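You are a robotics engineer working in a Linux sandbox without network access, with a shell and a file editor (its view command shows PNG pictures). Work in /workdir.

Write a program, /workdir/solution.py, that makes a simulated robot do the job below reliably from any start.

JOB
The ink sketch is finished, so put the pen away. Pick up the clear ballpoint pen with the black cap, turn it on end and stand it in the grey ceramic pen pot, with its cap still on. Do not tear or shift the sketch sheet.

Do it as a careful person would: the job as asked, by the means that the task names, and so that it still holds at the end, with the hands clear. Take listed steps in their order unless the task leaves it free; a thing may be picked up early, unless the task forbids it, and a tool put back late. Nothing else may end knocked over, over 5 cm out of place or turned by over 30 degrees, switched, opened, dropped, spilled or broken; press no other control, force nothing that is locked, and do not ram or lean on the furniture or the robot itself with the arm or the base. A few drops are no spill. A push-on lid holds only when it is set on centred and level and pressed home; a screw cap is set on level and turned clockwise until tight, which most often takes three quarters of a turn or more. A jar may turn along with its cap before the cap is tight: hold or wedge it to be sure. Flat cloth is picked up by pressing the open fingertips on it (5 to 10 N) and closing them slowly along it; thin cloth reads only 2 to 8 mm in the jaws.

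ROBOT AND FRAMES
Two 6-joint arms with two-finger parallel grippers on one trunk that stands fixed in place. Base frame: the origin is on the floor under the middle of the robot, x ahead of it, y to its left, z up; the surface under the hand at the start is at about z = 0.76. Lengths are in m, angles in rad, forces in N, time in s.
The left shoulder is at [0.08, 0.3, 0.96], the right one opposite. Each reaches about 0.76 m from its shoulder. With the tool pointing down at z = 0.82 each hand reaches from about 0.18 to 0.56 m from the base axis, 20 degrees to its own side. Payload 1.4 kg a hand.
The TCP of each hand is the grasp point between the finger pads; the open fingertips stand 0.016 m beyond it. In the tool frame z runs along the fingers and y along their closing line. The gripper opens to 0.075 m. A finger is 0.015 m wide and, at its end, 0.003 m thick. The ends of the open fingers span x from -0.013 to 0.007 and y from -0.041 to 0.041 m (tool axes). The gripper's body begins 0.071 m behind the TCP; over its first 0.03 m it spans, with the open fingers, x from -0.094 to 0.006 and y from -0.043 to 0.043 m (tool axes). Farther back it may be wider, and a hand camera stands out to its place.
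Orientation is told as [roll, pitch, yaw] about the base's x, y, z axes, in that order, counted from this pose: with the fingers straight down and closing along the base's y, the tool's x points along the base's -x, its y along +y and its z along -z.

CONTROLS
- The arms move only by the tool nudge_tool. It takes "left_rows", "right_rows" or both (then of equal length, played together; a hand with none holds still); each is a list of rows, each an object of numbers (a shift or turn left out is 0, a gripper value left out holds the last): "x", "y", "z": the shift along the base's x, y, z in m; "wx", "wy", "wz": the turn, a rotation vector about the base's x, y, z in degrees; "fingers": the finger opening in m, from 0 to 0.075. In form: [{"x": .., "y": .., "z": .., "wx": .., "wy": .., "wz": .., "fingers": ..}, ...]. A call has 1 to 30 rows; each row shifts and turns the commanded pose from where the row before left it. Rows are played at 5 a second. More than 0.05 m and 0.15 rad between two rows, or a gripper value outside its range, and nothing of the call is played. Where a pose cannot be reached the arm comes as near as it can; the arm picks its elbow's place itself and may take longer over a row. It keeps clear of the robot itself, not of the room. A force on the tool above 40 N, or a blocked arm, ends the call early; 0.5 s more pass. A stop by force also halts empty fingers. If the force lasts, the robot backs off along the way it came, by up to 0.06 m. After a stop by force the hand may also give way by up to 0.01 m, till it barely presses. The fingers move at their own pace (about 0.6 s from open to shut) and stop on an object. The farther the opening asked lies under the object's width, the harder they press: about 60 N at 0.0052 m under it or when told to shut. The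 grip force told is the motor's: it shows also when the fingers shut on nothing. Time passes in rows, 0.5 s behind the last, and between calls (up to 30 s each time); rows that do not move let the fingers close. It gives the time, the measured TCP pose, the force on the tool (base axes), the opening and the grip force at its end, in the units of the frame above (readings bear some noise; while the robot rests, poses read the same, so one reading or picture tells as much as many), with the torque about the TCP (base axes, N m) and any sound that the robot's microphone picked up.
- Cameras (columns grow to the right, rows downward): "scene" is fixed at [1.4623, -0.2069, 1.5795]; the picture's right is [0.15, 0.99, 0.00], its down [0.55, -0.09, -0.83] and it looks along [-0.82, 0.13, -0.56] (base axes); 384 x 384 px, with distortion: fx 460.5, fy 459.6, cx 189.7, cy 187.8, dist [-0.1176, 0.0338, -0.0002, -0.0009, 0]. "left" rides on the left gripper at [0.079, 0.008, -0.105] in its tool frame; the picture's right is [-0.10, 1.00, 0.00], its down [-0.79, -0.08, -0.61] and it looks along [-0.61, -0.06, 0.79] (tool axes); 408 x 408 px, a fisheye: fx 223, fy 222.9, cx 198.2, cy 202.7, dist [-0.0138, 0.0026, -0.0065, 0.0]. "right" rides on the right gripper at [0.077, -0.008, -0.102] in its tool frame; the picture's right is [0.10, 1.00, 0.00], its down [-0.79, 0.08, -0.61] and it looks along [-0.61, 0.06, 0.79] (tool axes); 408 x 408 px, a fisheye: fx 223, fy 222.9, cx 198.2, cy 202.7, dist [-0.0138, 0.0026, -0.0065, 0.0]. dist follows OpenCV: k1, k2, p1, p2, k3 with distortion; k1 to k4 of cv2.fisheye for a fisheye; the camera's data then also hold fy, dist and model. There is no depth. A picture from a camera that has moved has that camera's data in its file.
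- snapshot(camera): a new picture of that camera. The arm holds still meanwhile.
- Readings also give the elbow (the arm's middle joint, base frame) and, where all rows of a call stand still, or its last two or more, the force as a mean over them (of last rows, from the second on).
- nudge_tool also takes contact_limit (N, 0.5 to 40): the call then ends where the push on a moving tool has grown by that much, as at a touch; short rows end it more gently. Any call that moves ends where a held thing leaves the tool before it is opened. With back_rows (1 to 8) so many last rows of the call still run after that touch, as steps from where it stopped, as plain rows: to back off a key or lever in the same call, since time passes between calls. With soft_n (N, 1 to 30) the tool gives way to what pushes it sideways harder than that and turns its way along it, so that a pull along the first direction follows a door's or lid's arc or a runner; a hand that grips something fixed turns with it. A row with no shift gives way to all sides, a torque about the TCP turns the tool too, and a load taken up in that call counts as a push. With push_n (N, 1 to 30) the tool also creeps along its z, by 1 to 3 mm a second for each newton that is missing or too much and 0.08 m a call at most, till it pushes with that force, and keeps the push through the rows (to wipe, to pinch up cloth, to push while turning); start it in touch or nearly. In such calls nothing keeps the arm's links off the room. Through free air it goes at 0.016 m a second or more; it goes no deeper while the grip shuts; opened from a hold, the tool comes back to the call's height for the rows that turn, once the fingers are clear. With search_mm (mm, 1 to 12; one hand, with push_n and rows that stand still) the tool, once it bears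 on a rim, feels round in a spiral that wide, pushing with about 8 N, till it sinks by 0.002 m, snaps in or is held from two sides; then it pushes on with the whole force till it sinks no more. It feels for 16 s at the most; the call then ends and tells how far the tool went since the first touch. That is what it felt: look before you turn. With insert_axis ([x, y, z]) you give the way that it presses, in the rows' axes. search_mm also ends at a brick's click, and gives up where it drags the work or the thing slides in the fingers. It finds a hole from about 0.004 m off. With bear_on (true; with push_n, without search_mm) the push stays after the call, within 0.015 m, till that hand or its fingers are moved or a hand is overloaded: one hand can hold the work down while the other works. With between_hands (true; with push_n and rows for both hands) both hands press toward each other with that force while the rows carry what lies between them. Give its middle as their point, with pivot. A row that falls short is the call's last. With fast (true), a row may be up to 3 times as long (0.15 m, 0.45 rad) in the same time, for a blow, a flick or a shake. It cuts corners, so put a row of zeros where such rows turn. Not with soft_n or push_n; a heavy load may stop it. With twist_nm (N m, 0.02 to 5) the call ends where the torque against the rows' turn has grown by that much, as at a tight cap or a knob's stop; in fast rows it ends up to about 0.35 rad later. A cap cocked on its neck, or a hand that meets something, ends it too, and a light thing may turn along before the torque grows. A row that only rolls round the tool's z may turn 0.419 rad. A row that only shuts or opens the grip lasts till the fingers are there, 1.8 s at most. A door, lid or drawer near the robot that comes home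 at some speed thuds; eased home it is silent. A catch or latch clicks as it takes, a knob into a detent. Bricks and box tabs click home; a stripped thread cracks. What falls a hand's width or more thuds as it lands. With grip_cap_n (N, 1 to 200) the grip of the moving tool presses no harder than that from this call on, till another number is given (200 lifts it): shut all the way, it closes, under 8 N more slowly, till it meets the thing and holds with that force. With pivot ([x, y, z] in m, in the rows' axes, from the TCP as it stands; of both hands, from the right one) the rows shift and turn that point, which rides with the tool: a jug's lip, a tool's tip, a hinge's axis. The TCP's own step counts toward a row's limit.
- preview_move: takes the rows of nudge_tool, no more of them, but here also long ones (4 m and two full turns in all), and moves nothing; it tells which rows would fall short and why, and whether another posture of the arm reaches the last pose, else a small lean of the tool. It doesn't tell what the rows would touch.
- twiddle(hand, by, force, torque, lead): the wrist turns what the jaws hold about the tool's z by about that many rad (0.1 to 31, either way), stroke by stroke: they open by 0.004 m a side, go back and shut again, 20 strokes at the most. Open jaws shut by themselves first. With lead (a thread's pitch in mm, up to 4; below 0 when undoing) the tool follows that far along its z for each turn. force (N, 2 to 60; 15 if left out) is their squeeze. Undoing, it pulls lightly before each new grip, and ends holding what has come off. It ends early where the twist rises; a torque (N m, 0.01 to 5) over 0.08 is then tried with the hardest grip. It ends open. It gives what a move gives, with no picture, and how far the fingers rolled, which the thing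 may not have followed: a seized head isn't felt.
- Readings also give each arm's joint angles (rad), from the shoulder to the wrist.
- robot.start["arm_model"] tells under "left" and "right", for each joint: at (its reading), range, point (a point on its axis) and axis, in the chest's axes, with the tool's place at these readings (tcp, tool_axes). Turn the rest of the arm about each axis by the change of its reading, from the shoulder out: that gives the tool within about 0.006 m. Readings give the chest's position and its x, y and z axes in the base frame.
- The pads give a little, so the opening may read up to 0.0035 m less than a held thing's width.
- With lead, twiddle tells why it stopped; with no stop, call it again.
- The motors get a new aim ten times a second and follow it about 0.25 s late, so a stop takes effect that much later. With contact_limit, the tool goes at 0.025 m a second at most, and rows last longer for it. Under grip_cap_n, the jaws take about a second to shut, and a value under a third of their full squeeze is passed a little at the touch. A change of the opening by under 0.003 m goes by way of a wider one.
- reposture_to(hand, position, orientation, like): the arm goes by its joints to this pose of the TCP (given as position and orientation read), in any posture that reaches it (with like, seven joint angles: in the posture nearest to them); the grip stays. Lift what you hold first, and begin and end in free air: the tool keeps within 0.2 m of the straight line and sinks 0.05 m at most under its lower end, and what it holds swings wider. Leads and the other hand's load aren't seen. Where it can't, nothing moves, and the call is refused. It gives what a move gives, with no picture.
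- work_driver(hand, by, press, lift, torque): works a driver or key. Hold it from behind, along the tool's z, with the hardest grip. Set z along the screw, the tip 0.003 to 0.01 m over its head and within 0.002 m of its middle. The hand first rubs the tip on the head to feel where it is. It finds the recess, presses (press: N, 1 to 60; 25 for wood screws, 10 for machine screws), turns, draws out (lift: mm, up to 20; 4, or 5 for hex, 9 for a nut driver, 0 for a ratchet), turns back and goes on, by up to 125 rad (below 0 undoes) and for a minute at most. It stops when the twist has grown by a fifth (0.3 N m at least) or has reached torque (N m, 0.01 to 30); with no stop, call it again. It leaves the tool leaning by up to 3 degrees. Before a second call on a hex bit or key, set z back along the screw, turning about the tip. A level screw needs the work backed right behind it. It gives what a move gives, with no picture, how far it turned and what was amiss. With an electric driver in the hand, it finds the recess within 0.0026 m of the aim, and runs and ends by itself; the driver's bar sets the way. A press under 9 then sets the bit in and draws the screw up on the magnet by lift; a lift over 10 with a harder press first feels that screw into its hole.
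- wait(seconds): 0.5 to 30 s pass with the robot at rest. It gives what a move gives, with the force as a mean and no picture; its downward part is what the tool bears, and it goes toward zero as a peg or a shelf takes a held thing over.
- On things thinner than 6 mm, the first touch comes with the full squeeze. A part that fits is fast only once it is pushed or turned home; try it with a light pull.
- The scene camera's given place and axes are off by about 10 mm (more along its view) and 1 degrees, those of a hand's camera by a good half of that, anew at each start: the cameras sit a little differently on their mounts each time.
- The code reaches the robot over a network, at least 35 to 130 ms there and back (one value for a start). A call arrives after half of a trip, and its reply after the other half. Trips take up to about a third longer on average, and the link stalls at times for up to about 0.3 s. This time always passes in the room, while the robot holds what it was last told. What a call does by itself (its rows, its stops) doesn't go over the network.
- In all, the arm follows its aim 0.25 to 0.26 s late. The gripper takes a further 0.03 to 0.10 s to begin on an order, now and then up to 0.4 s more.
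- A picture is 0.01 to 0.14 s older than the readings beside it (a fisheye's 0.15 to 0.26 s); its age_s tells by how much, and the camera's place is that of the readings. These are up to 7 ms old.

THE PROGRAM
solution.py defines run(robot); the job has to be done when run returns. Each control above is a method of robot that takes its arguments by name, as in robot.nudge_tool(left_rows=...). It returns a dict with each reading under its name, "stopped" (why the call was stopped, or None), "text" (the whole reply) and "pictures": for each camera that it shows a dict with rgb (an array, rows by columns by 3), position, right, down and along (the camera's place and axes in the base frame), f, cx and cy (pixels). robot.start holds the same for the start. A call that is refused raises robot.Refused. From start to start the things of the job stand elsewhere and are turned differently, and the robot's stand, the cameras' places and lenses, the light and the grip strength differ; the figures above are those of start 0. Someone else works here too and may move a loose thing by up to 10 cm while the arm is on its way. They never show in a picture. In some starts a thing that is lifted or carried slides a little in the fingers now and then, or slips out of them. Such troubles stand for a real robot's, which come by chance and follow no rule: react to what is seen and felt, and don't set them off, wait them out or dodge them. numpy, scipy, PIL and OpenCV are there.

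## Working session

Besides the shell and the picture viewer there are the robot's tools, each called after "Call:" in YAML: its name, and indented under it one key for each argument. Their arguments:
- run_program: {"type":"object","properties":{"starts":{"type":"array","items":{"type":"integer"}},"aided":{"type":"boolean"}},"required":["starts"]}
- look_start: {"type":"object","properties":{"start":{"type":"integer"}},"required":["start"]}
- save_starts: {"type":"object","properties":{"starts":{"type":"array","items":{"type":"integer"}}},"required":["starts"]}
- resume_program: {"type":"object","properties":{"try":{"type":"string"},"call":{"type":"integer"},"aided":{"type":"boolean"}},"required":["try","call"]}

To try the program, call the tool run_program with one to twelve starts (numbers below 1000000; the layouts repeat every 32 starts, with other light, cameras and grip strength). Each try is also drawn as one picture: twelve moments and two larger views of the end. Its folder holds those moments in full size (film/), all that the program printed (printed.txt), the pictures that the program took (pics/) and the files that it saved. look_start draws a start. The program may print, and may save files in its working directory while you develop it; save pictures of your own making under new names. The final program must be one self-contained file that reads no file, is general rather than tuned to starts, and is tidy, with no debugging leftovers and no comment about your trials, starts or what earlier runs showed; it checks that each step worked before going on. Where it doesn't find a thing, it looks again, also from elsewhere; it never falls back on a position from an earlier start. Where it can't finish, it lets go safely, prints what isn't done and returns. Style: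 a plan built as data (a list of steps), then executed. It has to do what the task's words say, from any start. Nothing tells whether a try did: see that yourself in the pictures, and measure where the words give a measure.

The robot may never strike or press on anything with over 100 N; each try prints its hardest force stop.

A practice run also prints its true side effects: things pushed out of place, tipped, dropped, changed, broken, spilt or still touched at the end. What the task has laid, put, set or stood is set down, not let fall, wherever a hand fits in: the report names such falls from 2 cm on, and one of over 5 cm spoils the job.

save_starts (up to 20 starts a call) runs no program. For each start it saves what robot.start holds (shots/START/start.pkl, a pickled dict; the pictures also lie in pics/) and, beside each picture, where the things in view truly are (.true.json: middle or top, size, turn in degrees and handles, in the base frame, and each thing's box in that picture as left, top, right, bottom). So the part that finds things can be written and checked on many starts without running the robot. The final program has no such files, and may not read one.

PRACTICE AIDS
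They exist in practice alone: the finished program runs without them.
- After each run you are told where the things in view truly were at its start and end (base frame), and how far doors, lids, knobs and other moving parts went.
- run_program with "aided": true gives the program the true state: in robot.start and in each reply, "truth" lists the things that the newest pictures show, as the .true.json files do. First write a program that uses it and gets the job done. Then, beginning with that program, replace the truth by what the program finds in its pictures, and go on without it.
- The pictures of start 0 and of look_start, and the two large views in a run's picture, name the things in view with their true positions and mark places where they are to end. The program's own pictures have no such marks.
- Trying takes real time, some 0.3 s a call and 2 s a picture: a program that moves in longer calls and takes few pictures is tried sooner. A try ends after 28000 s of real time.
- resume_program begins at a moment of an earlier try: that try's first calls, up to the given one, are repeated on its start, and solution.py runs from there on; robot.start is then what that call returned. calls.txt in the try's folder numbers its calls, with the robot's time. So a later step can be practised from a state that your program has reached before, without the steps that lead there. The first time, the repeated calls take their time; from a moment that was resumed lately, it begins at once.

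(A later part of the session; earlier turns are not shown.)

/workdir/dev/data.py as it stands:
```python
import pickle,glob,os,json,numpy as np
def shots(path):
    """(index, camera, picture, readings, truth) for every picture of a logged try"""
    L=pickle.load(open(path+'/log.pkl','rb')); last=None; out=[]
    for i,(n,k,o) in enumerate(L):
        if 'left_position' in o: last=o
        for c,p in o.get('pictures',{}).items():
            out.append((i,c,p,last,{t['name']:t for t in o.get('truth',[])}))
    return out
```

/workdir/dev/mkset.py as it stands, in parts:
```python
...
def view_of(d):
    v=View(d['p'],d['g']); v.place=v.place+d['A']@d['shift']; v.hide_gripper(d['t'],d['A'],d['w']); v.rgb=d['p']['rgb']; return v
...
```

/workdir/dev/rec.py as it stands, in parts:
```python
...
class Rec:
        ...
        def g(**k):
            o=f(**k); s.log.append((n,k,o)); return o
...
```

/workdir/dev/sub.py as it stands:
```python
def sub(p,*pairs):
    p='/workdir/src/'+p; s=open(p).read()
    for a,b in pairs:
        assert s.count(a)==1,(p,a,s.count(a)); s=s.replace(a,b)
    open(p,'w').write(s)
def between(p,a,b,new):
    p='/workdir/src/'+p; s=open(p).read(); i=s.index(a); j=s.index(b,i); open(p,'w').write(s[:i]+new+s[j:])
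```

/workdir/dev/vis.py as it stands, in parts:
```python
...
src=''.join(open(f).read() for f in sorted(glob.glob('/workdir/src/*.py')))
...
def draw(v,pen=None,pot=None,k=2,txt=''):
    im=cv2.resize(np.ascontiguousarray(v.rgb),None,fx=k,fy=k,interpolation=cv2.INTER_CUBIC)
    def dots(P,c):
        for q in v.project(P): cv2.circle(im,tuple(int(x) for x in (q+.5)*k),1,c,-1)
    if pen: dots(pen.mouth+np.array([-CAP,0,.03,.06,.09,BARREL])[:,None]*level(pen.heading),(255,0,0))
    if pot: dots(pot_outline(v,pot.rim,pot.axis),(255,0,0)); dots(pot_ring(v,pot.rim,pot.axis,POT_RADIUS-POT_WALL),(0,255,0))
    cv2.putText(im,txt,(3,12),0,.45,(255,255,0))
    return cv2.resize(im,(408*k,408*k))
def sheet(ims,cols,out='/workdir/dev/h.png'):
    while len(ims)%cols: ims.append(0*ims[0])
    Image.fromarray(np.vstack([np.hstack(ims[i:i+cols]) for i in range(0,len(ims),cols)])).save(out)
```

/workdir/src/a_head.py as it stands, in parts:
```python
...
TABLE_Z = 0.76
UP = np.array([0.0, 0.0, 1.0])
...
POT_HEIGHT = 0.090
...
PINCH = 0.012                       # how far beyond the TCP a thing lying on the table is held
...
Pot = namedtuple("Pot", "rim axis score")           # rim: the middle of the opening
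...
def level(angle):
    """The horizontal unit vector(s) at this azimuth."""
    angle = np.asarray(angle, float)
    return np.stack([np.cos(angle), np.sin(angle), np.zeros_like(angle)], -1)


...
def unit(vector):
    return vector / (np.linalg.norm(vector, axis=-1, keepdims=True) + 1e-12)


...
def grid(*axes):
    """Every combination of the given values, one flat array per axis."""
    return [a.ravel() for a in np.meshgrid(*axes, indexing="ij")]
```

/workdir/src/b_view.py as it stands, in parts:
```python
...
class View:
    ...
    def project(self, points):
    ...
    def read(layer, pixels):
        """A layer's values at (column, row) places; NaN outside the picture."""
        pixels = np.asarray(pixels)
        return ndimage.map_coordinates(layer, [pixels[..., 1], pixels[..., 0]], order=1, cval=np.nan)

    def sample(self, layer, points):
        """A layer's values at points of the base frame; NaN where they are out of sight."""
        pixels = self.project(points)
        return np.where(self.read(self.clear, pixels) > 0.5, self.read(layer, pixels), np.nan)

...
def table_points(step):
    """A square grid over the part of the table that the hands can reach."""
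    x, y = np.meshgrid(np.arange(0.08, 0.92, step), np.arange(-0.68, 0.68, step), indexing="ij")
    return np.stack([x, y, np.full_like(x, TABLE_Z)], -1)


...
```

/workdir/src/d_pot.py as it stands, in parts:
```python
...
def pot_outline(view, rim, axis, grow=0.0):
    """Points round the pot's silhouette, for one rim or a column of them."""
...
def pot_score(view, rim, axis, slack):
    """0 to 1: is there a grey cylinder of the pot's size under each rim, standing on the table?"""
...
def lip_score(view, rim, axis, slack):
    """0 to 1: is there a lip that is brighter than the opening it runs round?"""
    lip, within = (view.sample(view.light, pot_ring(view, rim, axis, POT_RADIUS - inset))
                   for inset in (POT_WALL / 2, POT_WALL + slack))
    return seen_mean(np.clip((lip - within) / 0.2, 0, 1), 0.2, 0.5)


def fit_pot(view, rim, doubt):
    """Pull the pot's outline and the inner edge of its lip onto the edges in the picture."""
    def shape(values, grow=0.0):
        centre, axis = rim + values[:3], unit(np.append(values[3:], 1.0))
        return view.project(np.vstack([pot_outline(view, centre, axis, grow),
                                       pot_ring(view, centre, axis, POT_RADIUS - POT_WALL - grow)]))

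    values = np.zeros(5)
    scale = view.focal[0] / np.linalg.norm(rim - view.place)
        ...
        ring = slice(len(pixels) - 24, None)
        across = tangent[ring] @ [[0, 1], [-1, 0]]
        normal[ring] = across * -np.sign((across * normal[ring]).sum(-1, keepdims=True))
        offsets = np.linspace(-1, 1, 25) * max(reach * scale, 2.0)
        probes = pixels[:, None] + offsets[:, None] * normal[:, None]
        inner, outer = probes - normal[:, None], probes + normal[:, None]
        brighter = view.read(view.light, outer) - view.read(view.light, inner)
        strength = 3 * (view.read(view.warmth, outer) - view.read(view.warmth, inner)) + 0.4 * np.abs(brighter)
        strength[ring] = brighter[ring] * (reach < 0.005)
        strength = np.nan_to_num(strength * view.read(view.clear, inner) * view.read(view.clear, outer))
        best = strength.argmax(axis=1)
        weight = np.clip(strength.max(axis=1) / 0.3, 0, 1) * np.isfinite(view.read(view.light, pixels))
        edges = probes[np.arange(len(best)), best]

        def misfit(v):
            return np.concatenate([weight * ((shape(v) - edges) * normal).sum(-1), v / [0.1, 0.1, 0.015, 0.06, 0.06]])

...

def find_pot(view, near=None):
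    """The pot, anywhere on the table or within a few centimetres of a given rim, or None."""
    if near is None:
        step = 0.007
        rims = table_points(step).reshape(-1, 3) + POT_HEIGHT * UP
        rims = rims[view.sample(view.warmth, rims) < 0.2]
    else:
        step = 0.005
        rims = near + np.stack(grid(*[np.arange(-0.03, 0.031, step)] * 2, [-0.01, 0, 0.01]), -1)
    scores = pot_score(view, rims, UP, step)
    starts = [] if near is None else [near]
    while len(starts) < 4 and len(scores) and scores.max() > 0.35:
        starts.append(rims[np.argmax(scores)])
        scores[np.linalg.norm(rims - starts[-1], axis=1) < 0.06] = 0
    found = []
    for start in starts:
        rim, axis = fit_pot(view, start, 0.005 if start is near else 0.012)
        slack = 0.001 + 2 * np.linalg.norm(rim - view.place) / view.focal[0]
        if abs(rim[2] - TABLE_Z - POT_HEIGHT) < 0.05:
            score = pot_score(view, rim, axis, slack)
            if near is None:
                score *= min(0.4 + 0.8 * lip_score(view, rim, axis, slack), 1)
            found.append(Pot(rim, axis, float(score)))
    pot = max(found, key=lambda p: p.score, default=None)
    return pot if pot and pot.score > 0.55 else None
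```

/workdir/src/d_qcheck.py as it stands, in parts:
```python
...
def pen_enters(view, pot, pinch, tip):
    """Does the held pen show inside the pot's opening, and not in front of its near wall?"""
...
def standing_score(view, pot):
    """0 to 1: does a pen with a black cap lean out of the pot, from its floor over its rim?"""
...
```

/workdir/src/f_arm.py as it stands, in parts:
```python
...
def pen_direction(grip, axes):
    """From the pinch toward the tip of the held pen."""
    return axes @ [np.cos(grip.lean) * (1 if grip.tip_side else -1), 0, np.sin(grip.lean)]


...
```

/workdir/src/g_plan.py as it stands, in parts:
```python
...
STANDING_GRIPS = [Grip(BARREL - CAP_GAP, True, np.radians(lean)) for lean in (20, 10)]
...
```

```bash
cd /workdir/dev; cat > t_seq.py <<'E'
from mkset import *
import vis
R=pickle.load(open('/tmp/potset.pkl','rb')); runs=sorted({d['run'] for d in R})
grip=STANDING_GRIPS[0]
def quiet(*a): vis.last=a[0]
vis.print=quiet
def one(run):
    D=[d for d in R if d['run']==run and d['kind'] in('seen','enter')]; pot=None; out=[]
    for d in D:
        v=view_of(d); pinch=d['t']+PINCH*d['A'][:,2]
        new=(pot and find_pot(v,near=pot if 'whole' in os.environ else pot.rim)) or (d['kind']=='seen' and find_pot(v))
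        x=dict(run=run,i=d['i'],kind=d['kind'],pot=new or None,prev=pot)
        if new and d['kind']=='enter':
            x['ok']=pen_enters(v,new,pinch,pinch+grip.to_tip*pen_direction(grip,d['A'])); x['txt']=vis.last
            x['elev']=np.degrees(np.arcsin(unit(v.place-new.rim)@new.axis))
        pot=new or pot; out.append(x)
    return out
if __name__=='__main__':
    X=[x for Y in Pool(2).map(one,runs) for x in Y]; pickle.dump(X,open('/tmp/seq.pkl','wb'))
    print('missed',[(x['run'],x['i']) for x in X if not x['pot']])
    F=[x for x in X if x['pot']]
    for k in('seen','enter'):
        S=sorted((round(x['pot'].score,2),x['run'][:3]+x['run'][9:],x['i']) for x in F if x['kind']==k); print(k,S[:10],np.percentile([s[0] for s in S],[25,50]))
    E=[x for x in F if x['kind']=='enter']
    for x in E:
        n=int(re.findall(r'\((\d+)\)',x['txt'])[0]); ins=float(x['txt'].split()[2])
        if not x['ok'] or n<6 or ins<0.25: print(x['run'],x['i'],x['ok'],x['txt'],'elev %.0f'%x['elev'])
    print('elev',np.percentile([x['elev'] for x in E],[0,10,50,90,100]).round())
    d=np.array([x['pot'].rim-x['prev'].rim for x in E])*1e3; print('jump',d.std(0),np.abs(d).max(0))
    d=np.degrees(np.array([x['pot'].axis-x['prev'].axis for x in E])); print('axis jump',d.std(0),np.abs(d).max(0))
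E
time python t_seq.py
```

```text
missed [('036_start880005', 135), ('036_start880005', 161)]
seen [(0.68, '036880005', 115), (0.69, '036880005', 142), (0.71, '01620', 113), (0.71, '0227', 125), (0.72, '01520052', 111), (0.72, '0227', 245), (0.72, '0327', 111), (0.73, '01520', 112), (0.73, '022160165', 112), (0.73, '033716165', 116)] [0.84 0.86]
enter [(0.62, '036880005', 181), (0.65, '022160165', 132), (0.68, '0327', 131), (0.68, '034751728', 126), (0.69, '01520052', 132), (0.69, '03214', 125), (0.69, '033716165', 137), (0.71, '01520', 134), (0.71, '01620', 133), (0.71, '034764660', 135)] [0.8  0.82]
015_start23 134 True   enters: inside 0.62 (4) before -0.02 (39) off -0.0005 elev 6
015_start5 135 True   enters: inside 0.58 (5) before -0.03 (39) off -0.0010 elev 7
016_start23 138 True   enters: inside 0.68 (4) before -0.02 (38) off -0.0005 elev 6
016_start5 137 True   enters: inside 0.55 (4) before -0.03 (39) off -0.0005 elev 7
018_start64000 122 True   enters: inside 0.68 (5) before -0.02 (39) off 0.0010 elev 8
018_start64203 129 True   enters: inside 0.24 (10) before -0.03 (16) off 0.0005 elev 15
018_start64269 121 True   enters: inside 0.63 (2) before 0.00 (51) off 0.0010 elev 3
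022_start160020 134 True   enters: inside 0.67 (4) before -0.03 (41) off -0.0010 elev 5
022_start160165 132 True   enters: inside 0.66 (1) before -0.03 (49) off -0.0015 elev 2
032_start14 125 True   enters: inside 0.41 (4) before -0.03 (33) off 0.0000 elev 7
033_start716165 137 True   enters: inside 0.45 (5) before -0.02 (39) off 0.0000 elev 7
033_start722631 125 True   enters: inside 0.71 (3) before -0.01 (46) off -0.0005 elev 5
034_start742029 138 True   enters: inside 0.36 (3) before -0.00 (43) off -0.0020 elev 5
034_start751728 126 True   enters: inside 0.15 (6) before -0.01 (31) off 0.0005 elev 9
034_start761427 136 True   enters: inside 0.33 (4) before -0.01 (23) off 0.0005 elev 6
034_start764660 135 True   enters: inside 0.40 (3) before -0.02 (42) off -0.0010 elev 6
034_start767893 121 True   enters: inside 0.64 (5) before -0.02 (33) off -0.0015 elev 7
034_start774359 137 True   enters: inside 0.59 (5) before -0.03 (33) off 0.0005 elev 8
036_start880005 181 True   enters: inside 0.64 (3) before -0.02 (51) off -0.0010 elev 5
elev [ 2.  6. 11. 16. 20.]
jump [2.558  2.3419 2.7962] [10.3401  6.0121  6.9922]
axis jump [2.4257 0.4387 0.1111] [13.0362  1.3898  0.5057]
real	0m24.708s
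user	0m45.985s
sys	0m1.427s
```

```bash
cd /workdir/dev; cat > t_seq2.py <<'E'
from mkset import *
R=pickle.load(open('/tmp/potset.pkl','rb')); X=pickle.load(open('/tmp/seq.pkl','rb')); ims=[]
for run,i in [('036_start880005',115),('036_start880005',135),('036_start880005',161),('036_start880005',181),('022_start160165',132),('034_start751728',126)]:
    d=[d for d in R if d['run']==run and d['i']==i][0]; x=[x for x in X if x['run']==run and x['i']==i][0]; v=view_of(d)
    rim,axis=fit_pot(v,x['prev'].rim,0.005); slack = 0.001 + 2 * np.linalg.norm(rim - v.place) / v.focal[0]
    inside, outside = (pot_outline(v, rim, axis, side * slack) for side in (-1, 1))
    warmth = v.sample(v.warmth, inside); warmer = (v.sample(v.warmth, outside) - warmth) / 0.1
    differs = np.abs(v.sample(v.light, outside) - v.sample(v.light, inside)) / 0.4
    print(run,i,x['prev'].rim,x['prev'].axis,rim,axis,pot_score(v,rim,axis,slack)); print(warmer.round(1)); print(differs.round(1))
    im=draw(v,None,Pot(rim,axis,0),k=4)[:500,500:1200]; ims.append(cv2.resize(im,(560,400),interpolation=cv2.INTER_AREA))
sheet(ims,3)
E
python t_seq2.py
```

```text
036_start880005 115 [0.5525 0.0278 0.8379] [ 0.0074 -0.0613  0.9981] [0.5599 0.0244 0.8322] [ 0.0288 -0.0808  0.9963] 0.6765875834803428
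[0.8 0.7 0.4 0.5 0.4 0.5 0.1 0.4 0.7 1.  1.  1.1 1.  0.7 0.5 0.2 0.1 2.6 3.2 3.2 3.5 3.3 3.2 0.6 0.6 0.6 3.7 3.5 3.6 3.3 3.2 nan nan nan nan nan nan nan nan nan nan nan]
[0.  0.2 0.7 0.5 0.4 0.5 1.  0.4 0.6 0.9 1.2 1.2 1.1 0.3 0.2 0.2 0.2 0.6 0.7 0.6 0.8 0.7 0.8 0.4 0.6 0.5 0.5 0.5 0.2 0.4 0.2 nan nan nan nan nan nan nan nan nan nan nan]
036_start880005 135 [0.5597 0.0245 0.8322] [ 0.0281 -0.0805  0.9964] [0.5595 0.0222 0.8273] [ 0.0208 -0.0767  0.9968] 0.5440735919658954
[ 0.6  0.5  0.  -0.3 -0.1  0.2  0.3  0.3 -0.1 -0.5 -0.4 -0.5 -0.1  0.2  0.2  0.1  1.6  3.1  3.4  3.5  nan  nan  nan  0.6  0.5  3.8  3.8  3.7  3.1  nan  nan  nan  nan  nan  nan  nan  nan  nan  nan
  nan  nan  nan]
[0.6 0.5 0.  0.8 0.  0.4 1.  1.1 1.6 2.3 0.6 0.7 0.1 0.1 0.1 0.2 0.8 0.8 0.7 0.6 nan nan nan 0.5 0.5 0.6 0.2 0.3 0.1 nan nan nan nan nan nan nan nan nan nan nan nan nan]
036_start880005 161 [0.5592 0.0234 0.8319] [ 0.0343 -0.082   0.996 ] [0.5586 0.0219 0.8274] [ 0.0155 -0.0717  0.9973] 0.5489058978740986
[ 0.7  0.5 -0.  -0.   0.   0.1  0.2  0.5 -0.1 -0.4 -0.5 -0.4  0.   0.2  0.1  0.2  2.4  2.9  3.5  3.   nan  nan  nan  0.7  0.6  3.9  3.7  3.7  3.1  nan  nan  nan  nan  nan  nan  nan  nan  nan  nan
  nan  nan  nan]
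[0.6 0.5 0.1 0.7 0.  0.3 1.  2.2 1.6 2.4 0.3 0.6 0.2 0.3 0.2 0.2 0.9 0.7 0.6 0.4 nan nan nan 0.6 0.5 0.5 0.3 0.3 0.3 nan nan nan nan nan nan nan nan nan nan nan nan nan]
036_start880005 181 [0.5592 0.0234 0.8319] [ 0.0343 -0.082   0.996 ] [0.56   0.0204 0.8366] [ 0.0417 -0.0871  0.9953] 0.6201771598026671
[0.8 0.9 0.8 0.5 0.3 0.2 0.3 0.1 0.6 0.5 0.7 0.7 0.6 0.5 0.3 0.2 0.1 0.2 2.9 3.2 3.4 3.2 nan 0.7 0.6 0.6 3.4 3.5 3.8 3.3 nan nan nan nan nan nan nan nan nan nan nan nan]
[0.2 0.2 0.1 0.8 0.8 0.6 0.7 0.7 1.2 1.9 2.  1.8 0.4 0.1 0.  0.2 0.1 0.  0.7 0.7 0.6 0.7 nan 0.5 0.5 0.6 0.3 0.4 0.2 0.1 nan nan nan nan nan nan nan nan nan nan nan nan]
022_start160165 132 [0.5629 0.023  0.8311] [ 0.0532 -0.1007  0.9935] [0.5637 0.0202 0.8364] [ 0.0432 -0.0904  0.995 ] 0.6499902737525202
[0.8 0.8 0.7 0.7 0.7 0.6 0.7 0.5 0.6 0.5 0.5 0.5 0.6 0.6 0.6 0.3 0.3 0.3 2.9 3.2 3.2 3.1 3.  0.6 0.6 0.6 0.4 3.3 3.2 2.9 2.7 nan nan nan nan nan nan nan nan nan nan nan]
[1.2 0.9 0.6 0.4 0.2 0.3 0.5 0.4 0.5 0.3 0.9 0.5 0.  0.3 0.5 0.6 0.5 0.4 0.  0.  0.3 0.  0.5 1.1 1.2 1.1 1.2 1.2 0.8 1.  0.7 nan nan nan nan nan nan nan nan nan nan nan]
034_start751728 126 [ 0.5836 -0.2351  0.8263] [ 0.0995 -0.0231  0.9948] [ 0.5816 -0.2357  0.8287] [-0.0013 -0.0457  0.999 ] 0.6822556991217338
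[ 0.4  0.3 -0.   0.3  0.2  0.4  0.7  0.7  1.   0.8  2.2  0.2  0.2  0.6  2.2  0.8  0.5  3.1  3.2  3.1  2.9  2.8  2.4  2.5  2.5  2.7  2.9  2.7  2.4  2.2  nan  nan  nan  nan  nan  nan  nan  nan  nan
  nan  nan  nan]
[1.4 1.5 1.8 1.  0.9 0.9 0.5 0.2 1.8 1.3 0.6 0.4 1.1 0.7 0.1 0.6 1.8 0.  0.2 0.5 0.1 0.3 0.2 1.3 1.  1.4 1.3 1.2 1.1 0.9 nan nan nan nan nan nan nan nan nan nan nan nan]
```

View /workdir/dev/h.png

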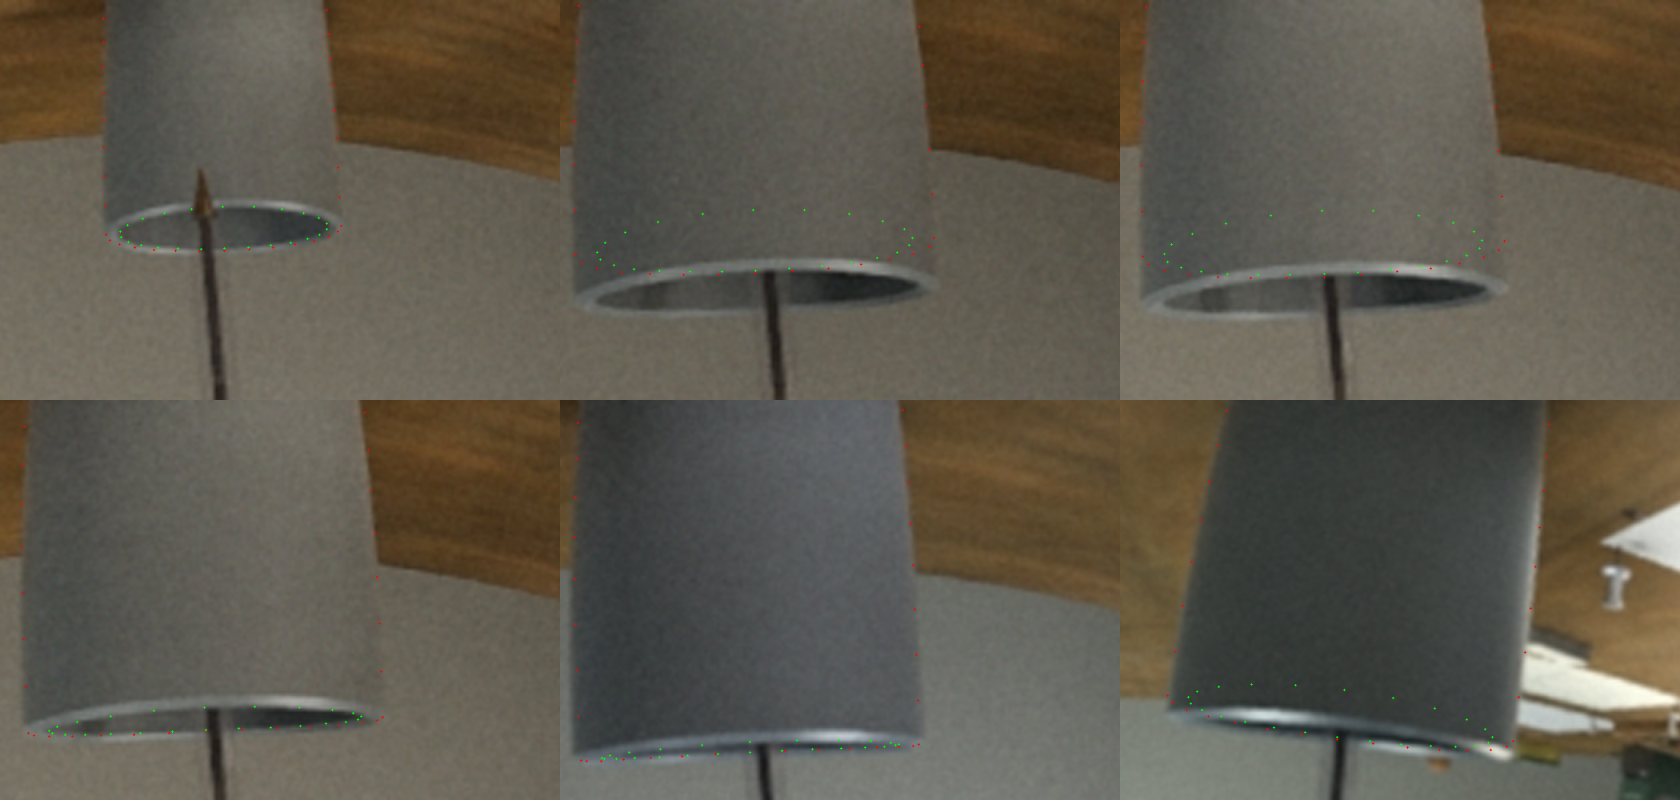

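```bash
cd /workdir/dev; cat > t_seq3.py <<'E'
from mkset import *
import vis
R=pickle.load(open('/tmp/potset.pkl','rb')); X=pickle.load(open('/tmp/seq.pkl','rb'))
def variant(ring):
    s=vis.src[vis.src.index('def fit_pot'):vis.src.index('def find_pot')].replace('(reach < 0.005)','(reach < %s)'%ring); g=dict(vars(vis)); exec(s,g); return g['fit_pot']
F={'old':(variant(0.005),0.005,[0]),'ring':(variant(0.006),0.005,[0]),'3mm':(variant(0.005),0.003,[0]),'multi':(variant(0.005),0.003,[-0.004,0,0.004]),'multi4':(variant(0.005),0.004,[-0.005,0,0.005])}
def one(x):
    d=[d for d in R if d['run']==x['run'] and d['i']==x['i']][0]; v=view_of(d); out={}
    for name,(fit,doubt,dz) in F.items():
        c=[]
        for z in dz:
            rim,axis=fit(v,x['prev'].rim+z*UP,doubt); slack = 0.001 + 2 * np.linalg.norm(rim - v.place) / v.focal[0]
            c.append((float(pot_score(v,rim,axis,slack)),float(lip_score(v,rim,axis,slack)),rim,axis))
        out[name]=max(c,key=lambda a:a[0]+a[1])
    return out
if __name__=='__main__':
    E=[x for x in X if x['kind']=='enter']; O=Pool(2).map(one,E); pickle.dump((E,O),open('/tmp/seq3.pkl','wb'))
    for n in F:
        s=np.array([o[n][:2] for o in O]); d=np.array([o[n][2]-x['prev'].rim for o,x in zip(O,E)])*1e3
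        print(n,'score',np.sort(s[:,0])[:5].round(2),s[:,0].mean().round(3),'lip',np.sort(s[:,1])[:10].round(2),s[:,1].mean().round(3),'jump',d.mean(0).round(1),d.std(0).round(1),np.abs(d).max(0).round())
E
time python t_seq3.py
```

```text
old score [0.55 0.62 0.65 0.68 0.68] 0.799 lip [0.09 0.36 0.44 0.5  0.5  0.58 0.71 0.74 0.76 0.78] 0.892 jump [-0.2  0.7  0.7] [2.  2.2 2.7] [7. 6. 6.]
ring score [0.61 0.62 0.66 0.67 0.68] 0.798 lip [0.25 0.44 0.47 0.5  0.56 0.58 0.74 0.77 0.79 0.86] 0.902 jump [-0.4  0.8  0.7] [2.  2.2 2.5] [6. 6. 5.]
3mm score [0.61 0.62 0.64 0.66 0.67] 0.797 lip [0.2  0.22 0.43 0.44 0.47 0.51 0.51 0.52 0.74 0.74] 0.877 jump [-0.2  0.7  0.6] [2.5 2.2 2.6] [9. 6. 5.]
multi score [0.62 0.62 0.67 0.68 0.69] 0.803 lip [0.26 0.33 0.46 0.74 0.76 0.78 0.79 0.86 0.87 0.87] 0.916 jump [-0.1  0.8  0.8] [2.4 2.3 2.8] [8. 6. 6.]
multi4 score [0.62 0.65 0.66 0.68 0.69] 0.804 lip [0.33 0.47 0.61 0.74 0.75 0.77 0.79 0.86 0.87 0.87] 0.921 jump [0.1 0.7 1. ] [2.4 2.3 2.9] [10.  6.  7.]
real	0m16.016s
user	0m29.136s
sys	0m0.493s
```

```bash
cd /workdir/dev; cat > t_seq4.py <<'E'
from mkset import *
R=pickle.load(open('/tmp/potset.pkl','rb')); E,O=pickle.load(open('/tmp/seq3.pkl','rb')); ims=[]
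order=np.argsort([o['old'][1] for o in O])[:6]
for n in('old','multi4'):
  for k in order:
    x=E[k]; d=[d for d in R if d['run']==x['run'] and d['i']==x['i']][0]; v=view_of(d); s,l,rim,axis=O[k][n]
    c=(v.project(rim)*4).astype(int); im=draw(v,None,Pot(rim,axis,0),k=4)[max(c[1]-110,0):,max(c[0]-250,0):][:220,:500].copy()
    cv2.putText(im,'%s %s %d %.2f %.2f'%(n,x['run'],x['i'],s,l),(3,12),0,.45,(255,255,0)); ims.append(im)
sheet(ims,3)
E
python t_seq4.py
```

```text
(no output)
```

View /workdir/dev/h.png

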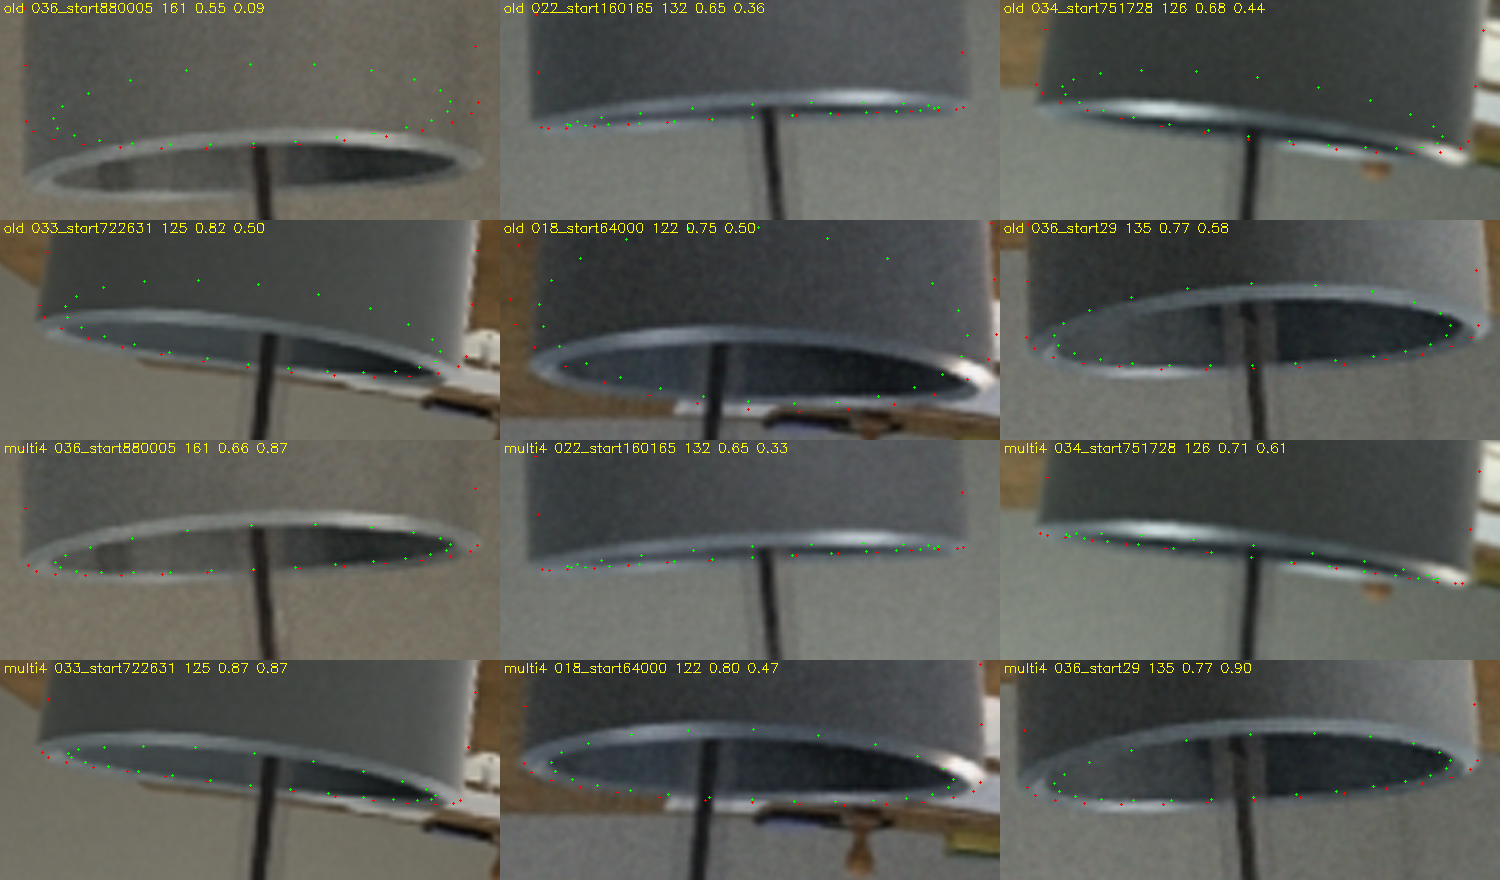

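```bash
cd /workdir/dev; cp -r ../src /tmp/src_035; cat > e5.py <<'E'
from sub import *
s=open('/workdir/src/d_pot.py').read(); i=s.index('def find_pot')
open('/workdir/src/d_pot.py','w').write(s[:i]+'''def find_pot(view, near=None):
    """The pot, anywhere on the table or within a few centimetres of a given rim, or None."""
    if near is None:
        step, starts = 0.007, []
        rims = table_points(step).reshape(-1, 3) + POT_HEIGHT * UP
        rims = rims[view.sample(view.warmth, rims) < 0.2]
    else:
        step, starts = 0.005, [(near + height * UP, 0.004) for height in (-0.005, 0, 0.005)]
        rims = near + np.stack(grid(*[np.arange(-0.03, 0.031, step)] * 2, [-0.01, 0, 0.01]), -1)
    scores = pot_score(view, rims, UP, step)
    while len(starts) < 4 and len(scores) and scores.max() > 0.35:
        best = rims[np.argmax(scores)]
        starts.append((best, 0.012))
        scores[np.linalg.norm(rims - best, axis=1) < 0.06] = 0
    found = []
    for start, doubt in starts:
        rim, axis = fit_pot(view, start, doubt)
        slack = 0.001 + 2 * np.linalg.norm(rim - view.place) / view.focal[0]
        outline = pot_score(view, rim, axis, slack)
        score = outline * min(0.4 + 0.8 * lip_score(view, rim, axis, slack), 1)
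        if (score if near is None else outline) > 0.55 and abs(rim[2] - TABLE_Z - POT_HEIGHT) < 0.05:
            found.append(Pot(rim, axis, float(score)))
    return max(found, key=lambda pot: pot.score, default=None)


''')
E
python e5.py; tail -5 /tmp/src_035/d_pot.py | cat -A | tail -4; python t_seq.py
cat > t_near2.py <<'E'
from mkset import *
R=pickle.load(open('/tmp/potset.pkl','rb')); X=pickle.load(open('/tmp/seq.pkl','rb'))
def one(x):
    d=[d for d in R if d['run']==x['run'] and d['i']==x['i']][0]; v=view_of(d); out=[]; rng=np.random.default_rng(x['i'])
    for r in (0.015,0.03,0.045,0.06,0.08,0.1):
        near=x['pot'].rim+r*level(rng.uniform(0,6.3))+rng.normal()*0.006*UP; p=find_pot(v,near)
        out.append((r,x['run'],x['i'],p and round(float(np.linalg.norm(p.rim-x['pot'].rim)),3),p and round(p.score,2)))
    return out
if __name__=='__main__':
    O=[o for Y in Pool(2).map(one,[x for x in X if x['kind']=='seen' and x['pot']][::2]) for o in Y]
    for r in sorted({o[0] for o in O}):
        Y=[o for o in O if o[0]==r]; print(r,len(Y),'none',sum(o[3] is None for o in Y),'wrong',[o[1:] for o in Y if o[3] and o[3]>0.008])
E
time python t_near2.py
```

```text
    pot = max(found, key=lambda p: p.score, default=None)$
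    return pot if pot and pot.score > 0.55 else None$
$
$
missed []
seen [(0.54, '0227', 125), (0.64, '0227', 245), (0.66, '036880005', 135), (0.68, '036880005', 115), (0.69, '036880005', 142), (0.71, '01620', 113), (0.72, '01520052', 111), (0.72, '0327', 111), (0.73, '01520', 112), (0.73, '022160165', 112)] [0.84 0.86]
enter [(0.44, '022160165', 132), (0.62, '034751728', 126), (0.62, '036880005', 181), (0.67, '036880005', 161), (0.68, '0327', 131), (0.69, '03214', 125), (0.69, '033716165', 137), (0.7, '01520052', 132), (0.71, '01520', 134), (0.71, '01620', 133)] [0.785 0.82 ]
015_start20 134 True   enters: inside 0.61 (5) before -0.02 (38) off -0.0010 elev 8
015_start20052 132 True   enters: inside 0.58 (5) before -0.04 (38) off 0.0005 elev 8
015_start23 134 True   enters: inside 0.62 (4) before -0.02 (39) off -0.0005 elev 6
015_start5 135 True   enters: inside 0.58 (5) before -0.03 (39) off -0.0010 elev 7
016_start23 138 True   enters: inside 0.68 (4) before -0.02 (38) off -0.0005 elev 6
016_start5 137 True   enters: inside 0.55 (4) before -0.03 (39) off -0.0005 elev 7
018_start64000 122 True   enters: inside 0.68 (5) before -0.02 (39) off 0.0010 elev 8
018_start64203 129 True   enters: inside 0.24 (10) before -0.03 (16) off 0.0005 elev 15
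018_start64269 121 True   enters: inside 0.63 (2) before 0.00 (51) off 0.0010 elev 3
022_start160020 134 True   enters: inside 0.67 (4) before -0.03 (41) off -0.0010 elev 5
022_start160165 132 True   enters: inside 0.66 (1) before -0.03 (49) off -0.0015 elev 2
032_start14 125 True   enters: inside 0.41 (4) before -0.03 (33) off 0.0000 elev 7
033_start716165 137 True   enters: inside 0.45 (5) before -0.02 (39) off 0.0000 elev 7
033_start722631 125 True   enters: inside 0.71 (3) before -0.01 (46) off -0.0005 elev 5
034_start742029 138 True   enters: inside 0.36 (3) before -0.00 (43) off -0.0020 elev 5
034_start751728 126 True   enters: inside 0.48 (2) before -0.01 (46) off 0.0005 elev 2
034_start761427 136 True   enters: inside 0.35 (5) before -0.01 (23) off 0.0005 elev 6
034_start764660 135 True   enters: inside 0.40 (3) before -0.02 (42) off -0.0010 elev 6
034_start767893 121 True   enters: inside 0.64 (5) before -0.02 (33) off -0.0015 elev 7
034_start774359 137 True   enters: inside 0.59 (5) before -0.03 (33) off 0.0005 elev 8
036_start880005 161 True   enters: inside 0.66 (5) before -0.03 (40) off -0.0005 elev 6
036_start880005 181 True   enters: inside 0.65 (2) before -0.02 (52) off -0.0010 elev 4
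elev [ 2.  5. 11. 16. 19.]
jump [1.8146 2.2591 2.6909] [6.5458 5.7047 5.9759]
axis jump [0.5271 0.2959 0.0353] [1.6755 0.8111 0.134 ]
0.015 77 none 1 wrong [('018_start64033', 110, 0.014, 0.84)]
0.03 77 none 0 wrong [('034_start774359', 116, 0.011, 0.83)]
0.045 77 none 7 wrong [('022_start7', 164, 0.037, 0.45)]
0.06 77 none 36 wrong [('016_start23', 115, 0.011, 0.65), ('016_start5002', 119, 0.02, 0.54), ('018_start64000', 101, 0.009, 0.68), ('018_start64136', 109, 0.012, 0.83), ('034_start761427', 115, 0.018, 0.56)]
0.08 77 none 62 wrong [('018_start64000', 101, 0.012, 0.84), ('018_start64066', 110, 0.022, 0.65)]
0.1 77 none 71 wrong [('016_start2034', 105, 0.036, 0.45), ('022_start7', 225, 0.018, 0.49), ('022_start7', 264, 0.042, 0.47), ('034_start771126', 110, 0.039, 0.47)]
real	0m41.982s
user	1m20.016s
sys	0m0.368s
```

```bash
cd /workdir/dev; cat > t_stand4.py <<'E'
from mkset import *
R=pickle.load(open('/tmp/potset.pkl','rb'))
def one(k):
    d=R[k]; v=view_of(d)
    if d['kind']=='survey' and d['c']!='right': return
    near=None
    if d['kind']=='confirm': near=(d['t']+0.122*unit(d['A'][:,2]*[1,1,0]))*[1,1,0]+[0,0,.85]
    pot=find_pot(v,near) or find_pot(v)
    if not pot: return
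    off=v.place-pot.rim
    return d['kind'],d['run'],d['i'],round(float(standing_score(v,pot)),2),round(float(np.linalg.norm(off)),2),round(np.degrees(np.arcsin(unit(off)[2])))
if __name__=='__main__':
    K=[k for k,d in enumerate(R) if d['kind'] in('survey','confirm') or (d['kind']=='later' and (d['run']!='036_start31' or d['i']<183))]
    O=[o for o in Pool(2).map(one,K) if o]
    S=sorted((o for o in O if o[0]=='survey'),key=lambda o:-o[3]); print(len(S),S[:10],np.percentile([o[3] for o in S],[50,90]))
    S=sorted((o for o in O if o[0]=='confirm'),key=lambda o:o[3]); print(len(S),S[:10])
    print([o[1:] for o in O if o[0]=='later'])
E
time python t_stand4.py
```

```text
140 [('survey', '016_start5002', 5, 1.0, 0.34, 55), ('survey', '036_start27', 5, 1.0, 0.31, 64), ('survey', '036_start29', 3, 1.0, 0.29, 58), ('survey', '036_start29', 5, 1.0, 0.32, 60), ('survey', '036_start31', 5, 1.0, 0.32, 60), ('survey', '036_start31', 3, 0.99, 0.29, 61), ('survey', '036_start30', 5, 0.98, 0.29, 68), ('survey', '033_start732330', 5, 0.91, 0.34, 55), ('survey', '034_start745262', 5, 0.87, 0.37, 50), ('survey', '016_start2034', 3, 0.85, 0.32, 53)] [0.295 0.651]
68 [('confirm', '036_start30', 160, 0.62, 0.24, 2), ('confirm', '036_start27', 155, 0.83, 0.26, 7), ('confirm', '015_start1033', 155, 1.0, 0.25, 11), ('confirm', '015_start14', 145, 1.0, 0.24, 10), ('confirm', '015_start20', 158, 1.0, 0.24, 14), ('confirm', '015_start20052', 156, 1.0, 0.26, 13), ('confirm', '015_start21', 145, 1.0, 0.24, 10), ('confirm', '015_start22', 154, 1.0, 0.25, 11), ('confirm', '015_start23', 159, 1.0, 0.25, 7), ('confirm', '015_start5', 161, 1.0, 0.25, 14)]
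[('036_start30', 164, 0.84, 0.27, 66), ('036_start30', 166, 1.0, 0.29, 68), ('036_start30', 169, 0.03, 0.58, 25), ('036_start30', 181, 0.11, 0.56, 23), ('036_start30', 183, 0.86, 0.31, 57), ('036_start30', 189, 0.63, 0.27, 66), ('036_start30', 191, 0.64, 0.29, 68), ('036_start30', 194, 0.04, 0.58, 25), ('036_start30', 200, 0.8, 0.46, 28), ('036_start30', 208, 0.77, 0.31, 57), ('036_start31', 159, 0.55, 0.29, 61), ('036_start31', 161, 1.0, 0.33, 60), ('036_start31', 164, 0.04, 0.63, 26), ('036_start31', 170, 1.0, 0.52, 28), ('036_start31', 178, 0.51, 0.33, 57)]
real	0m45.486s
user	1m17.089s
sys	0m3.497s
```

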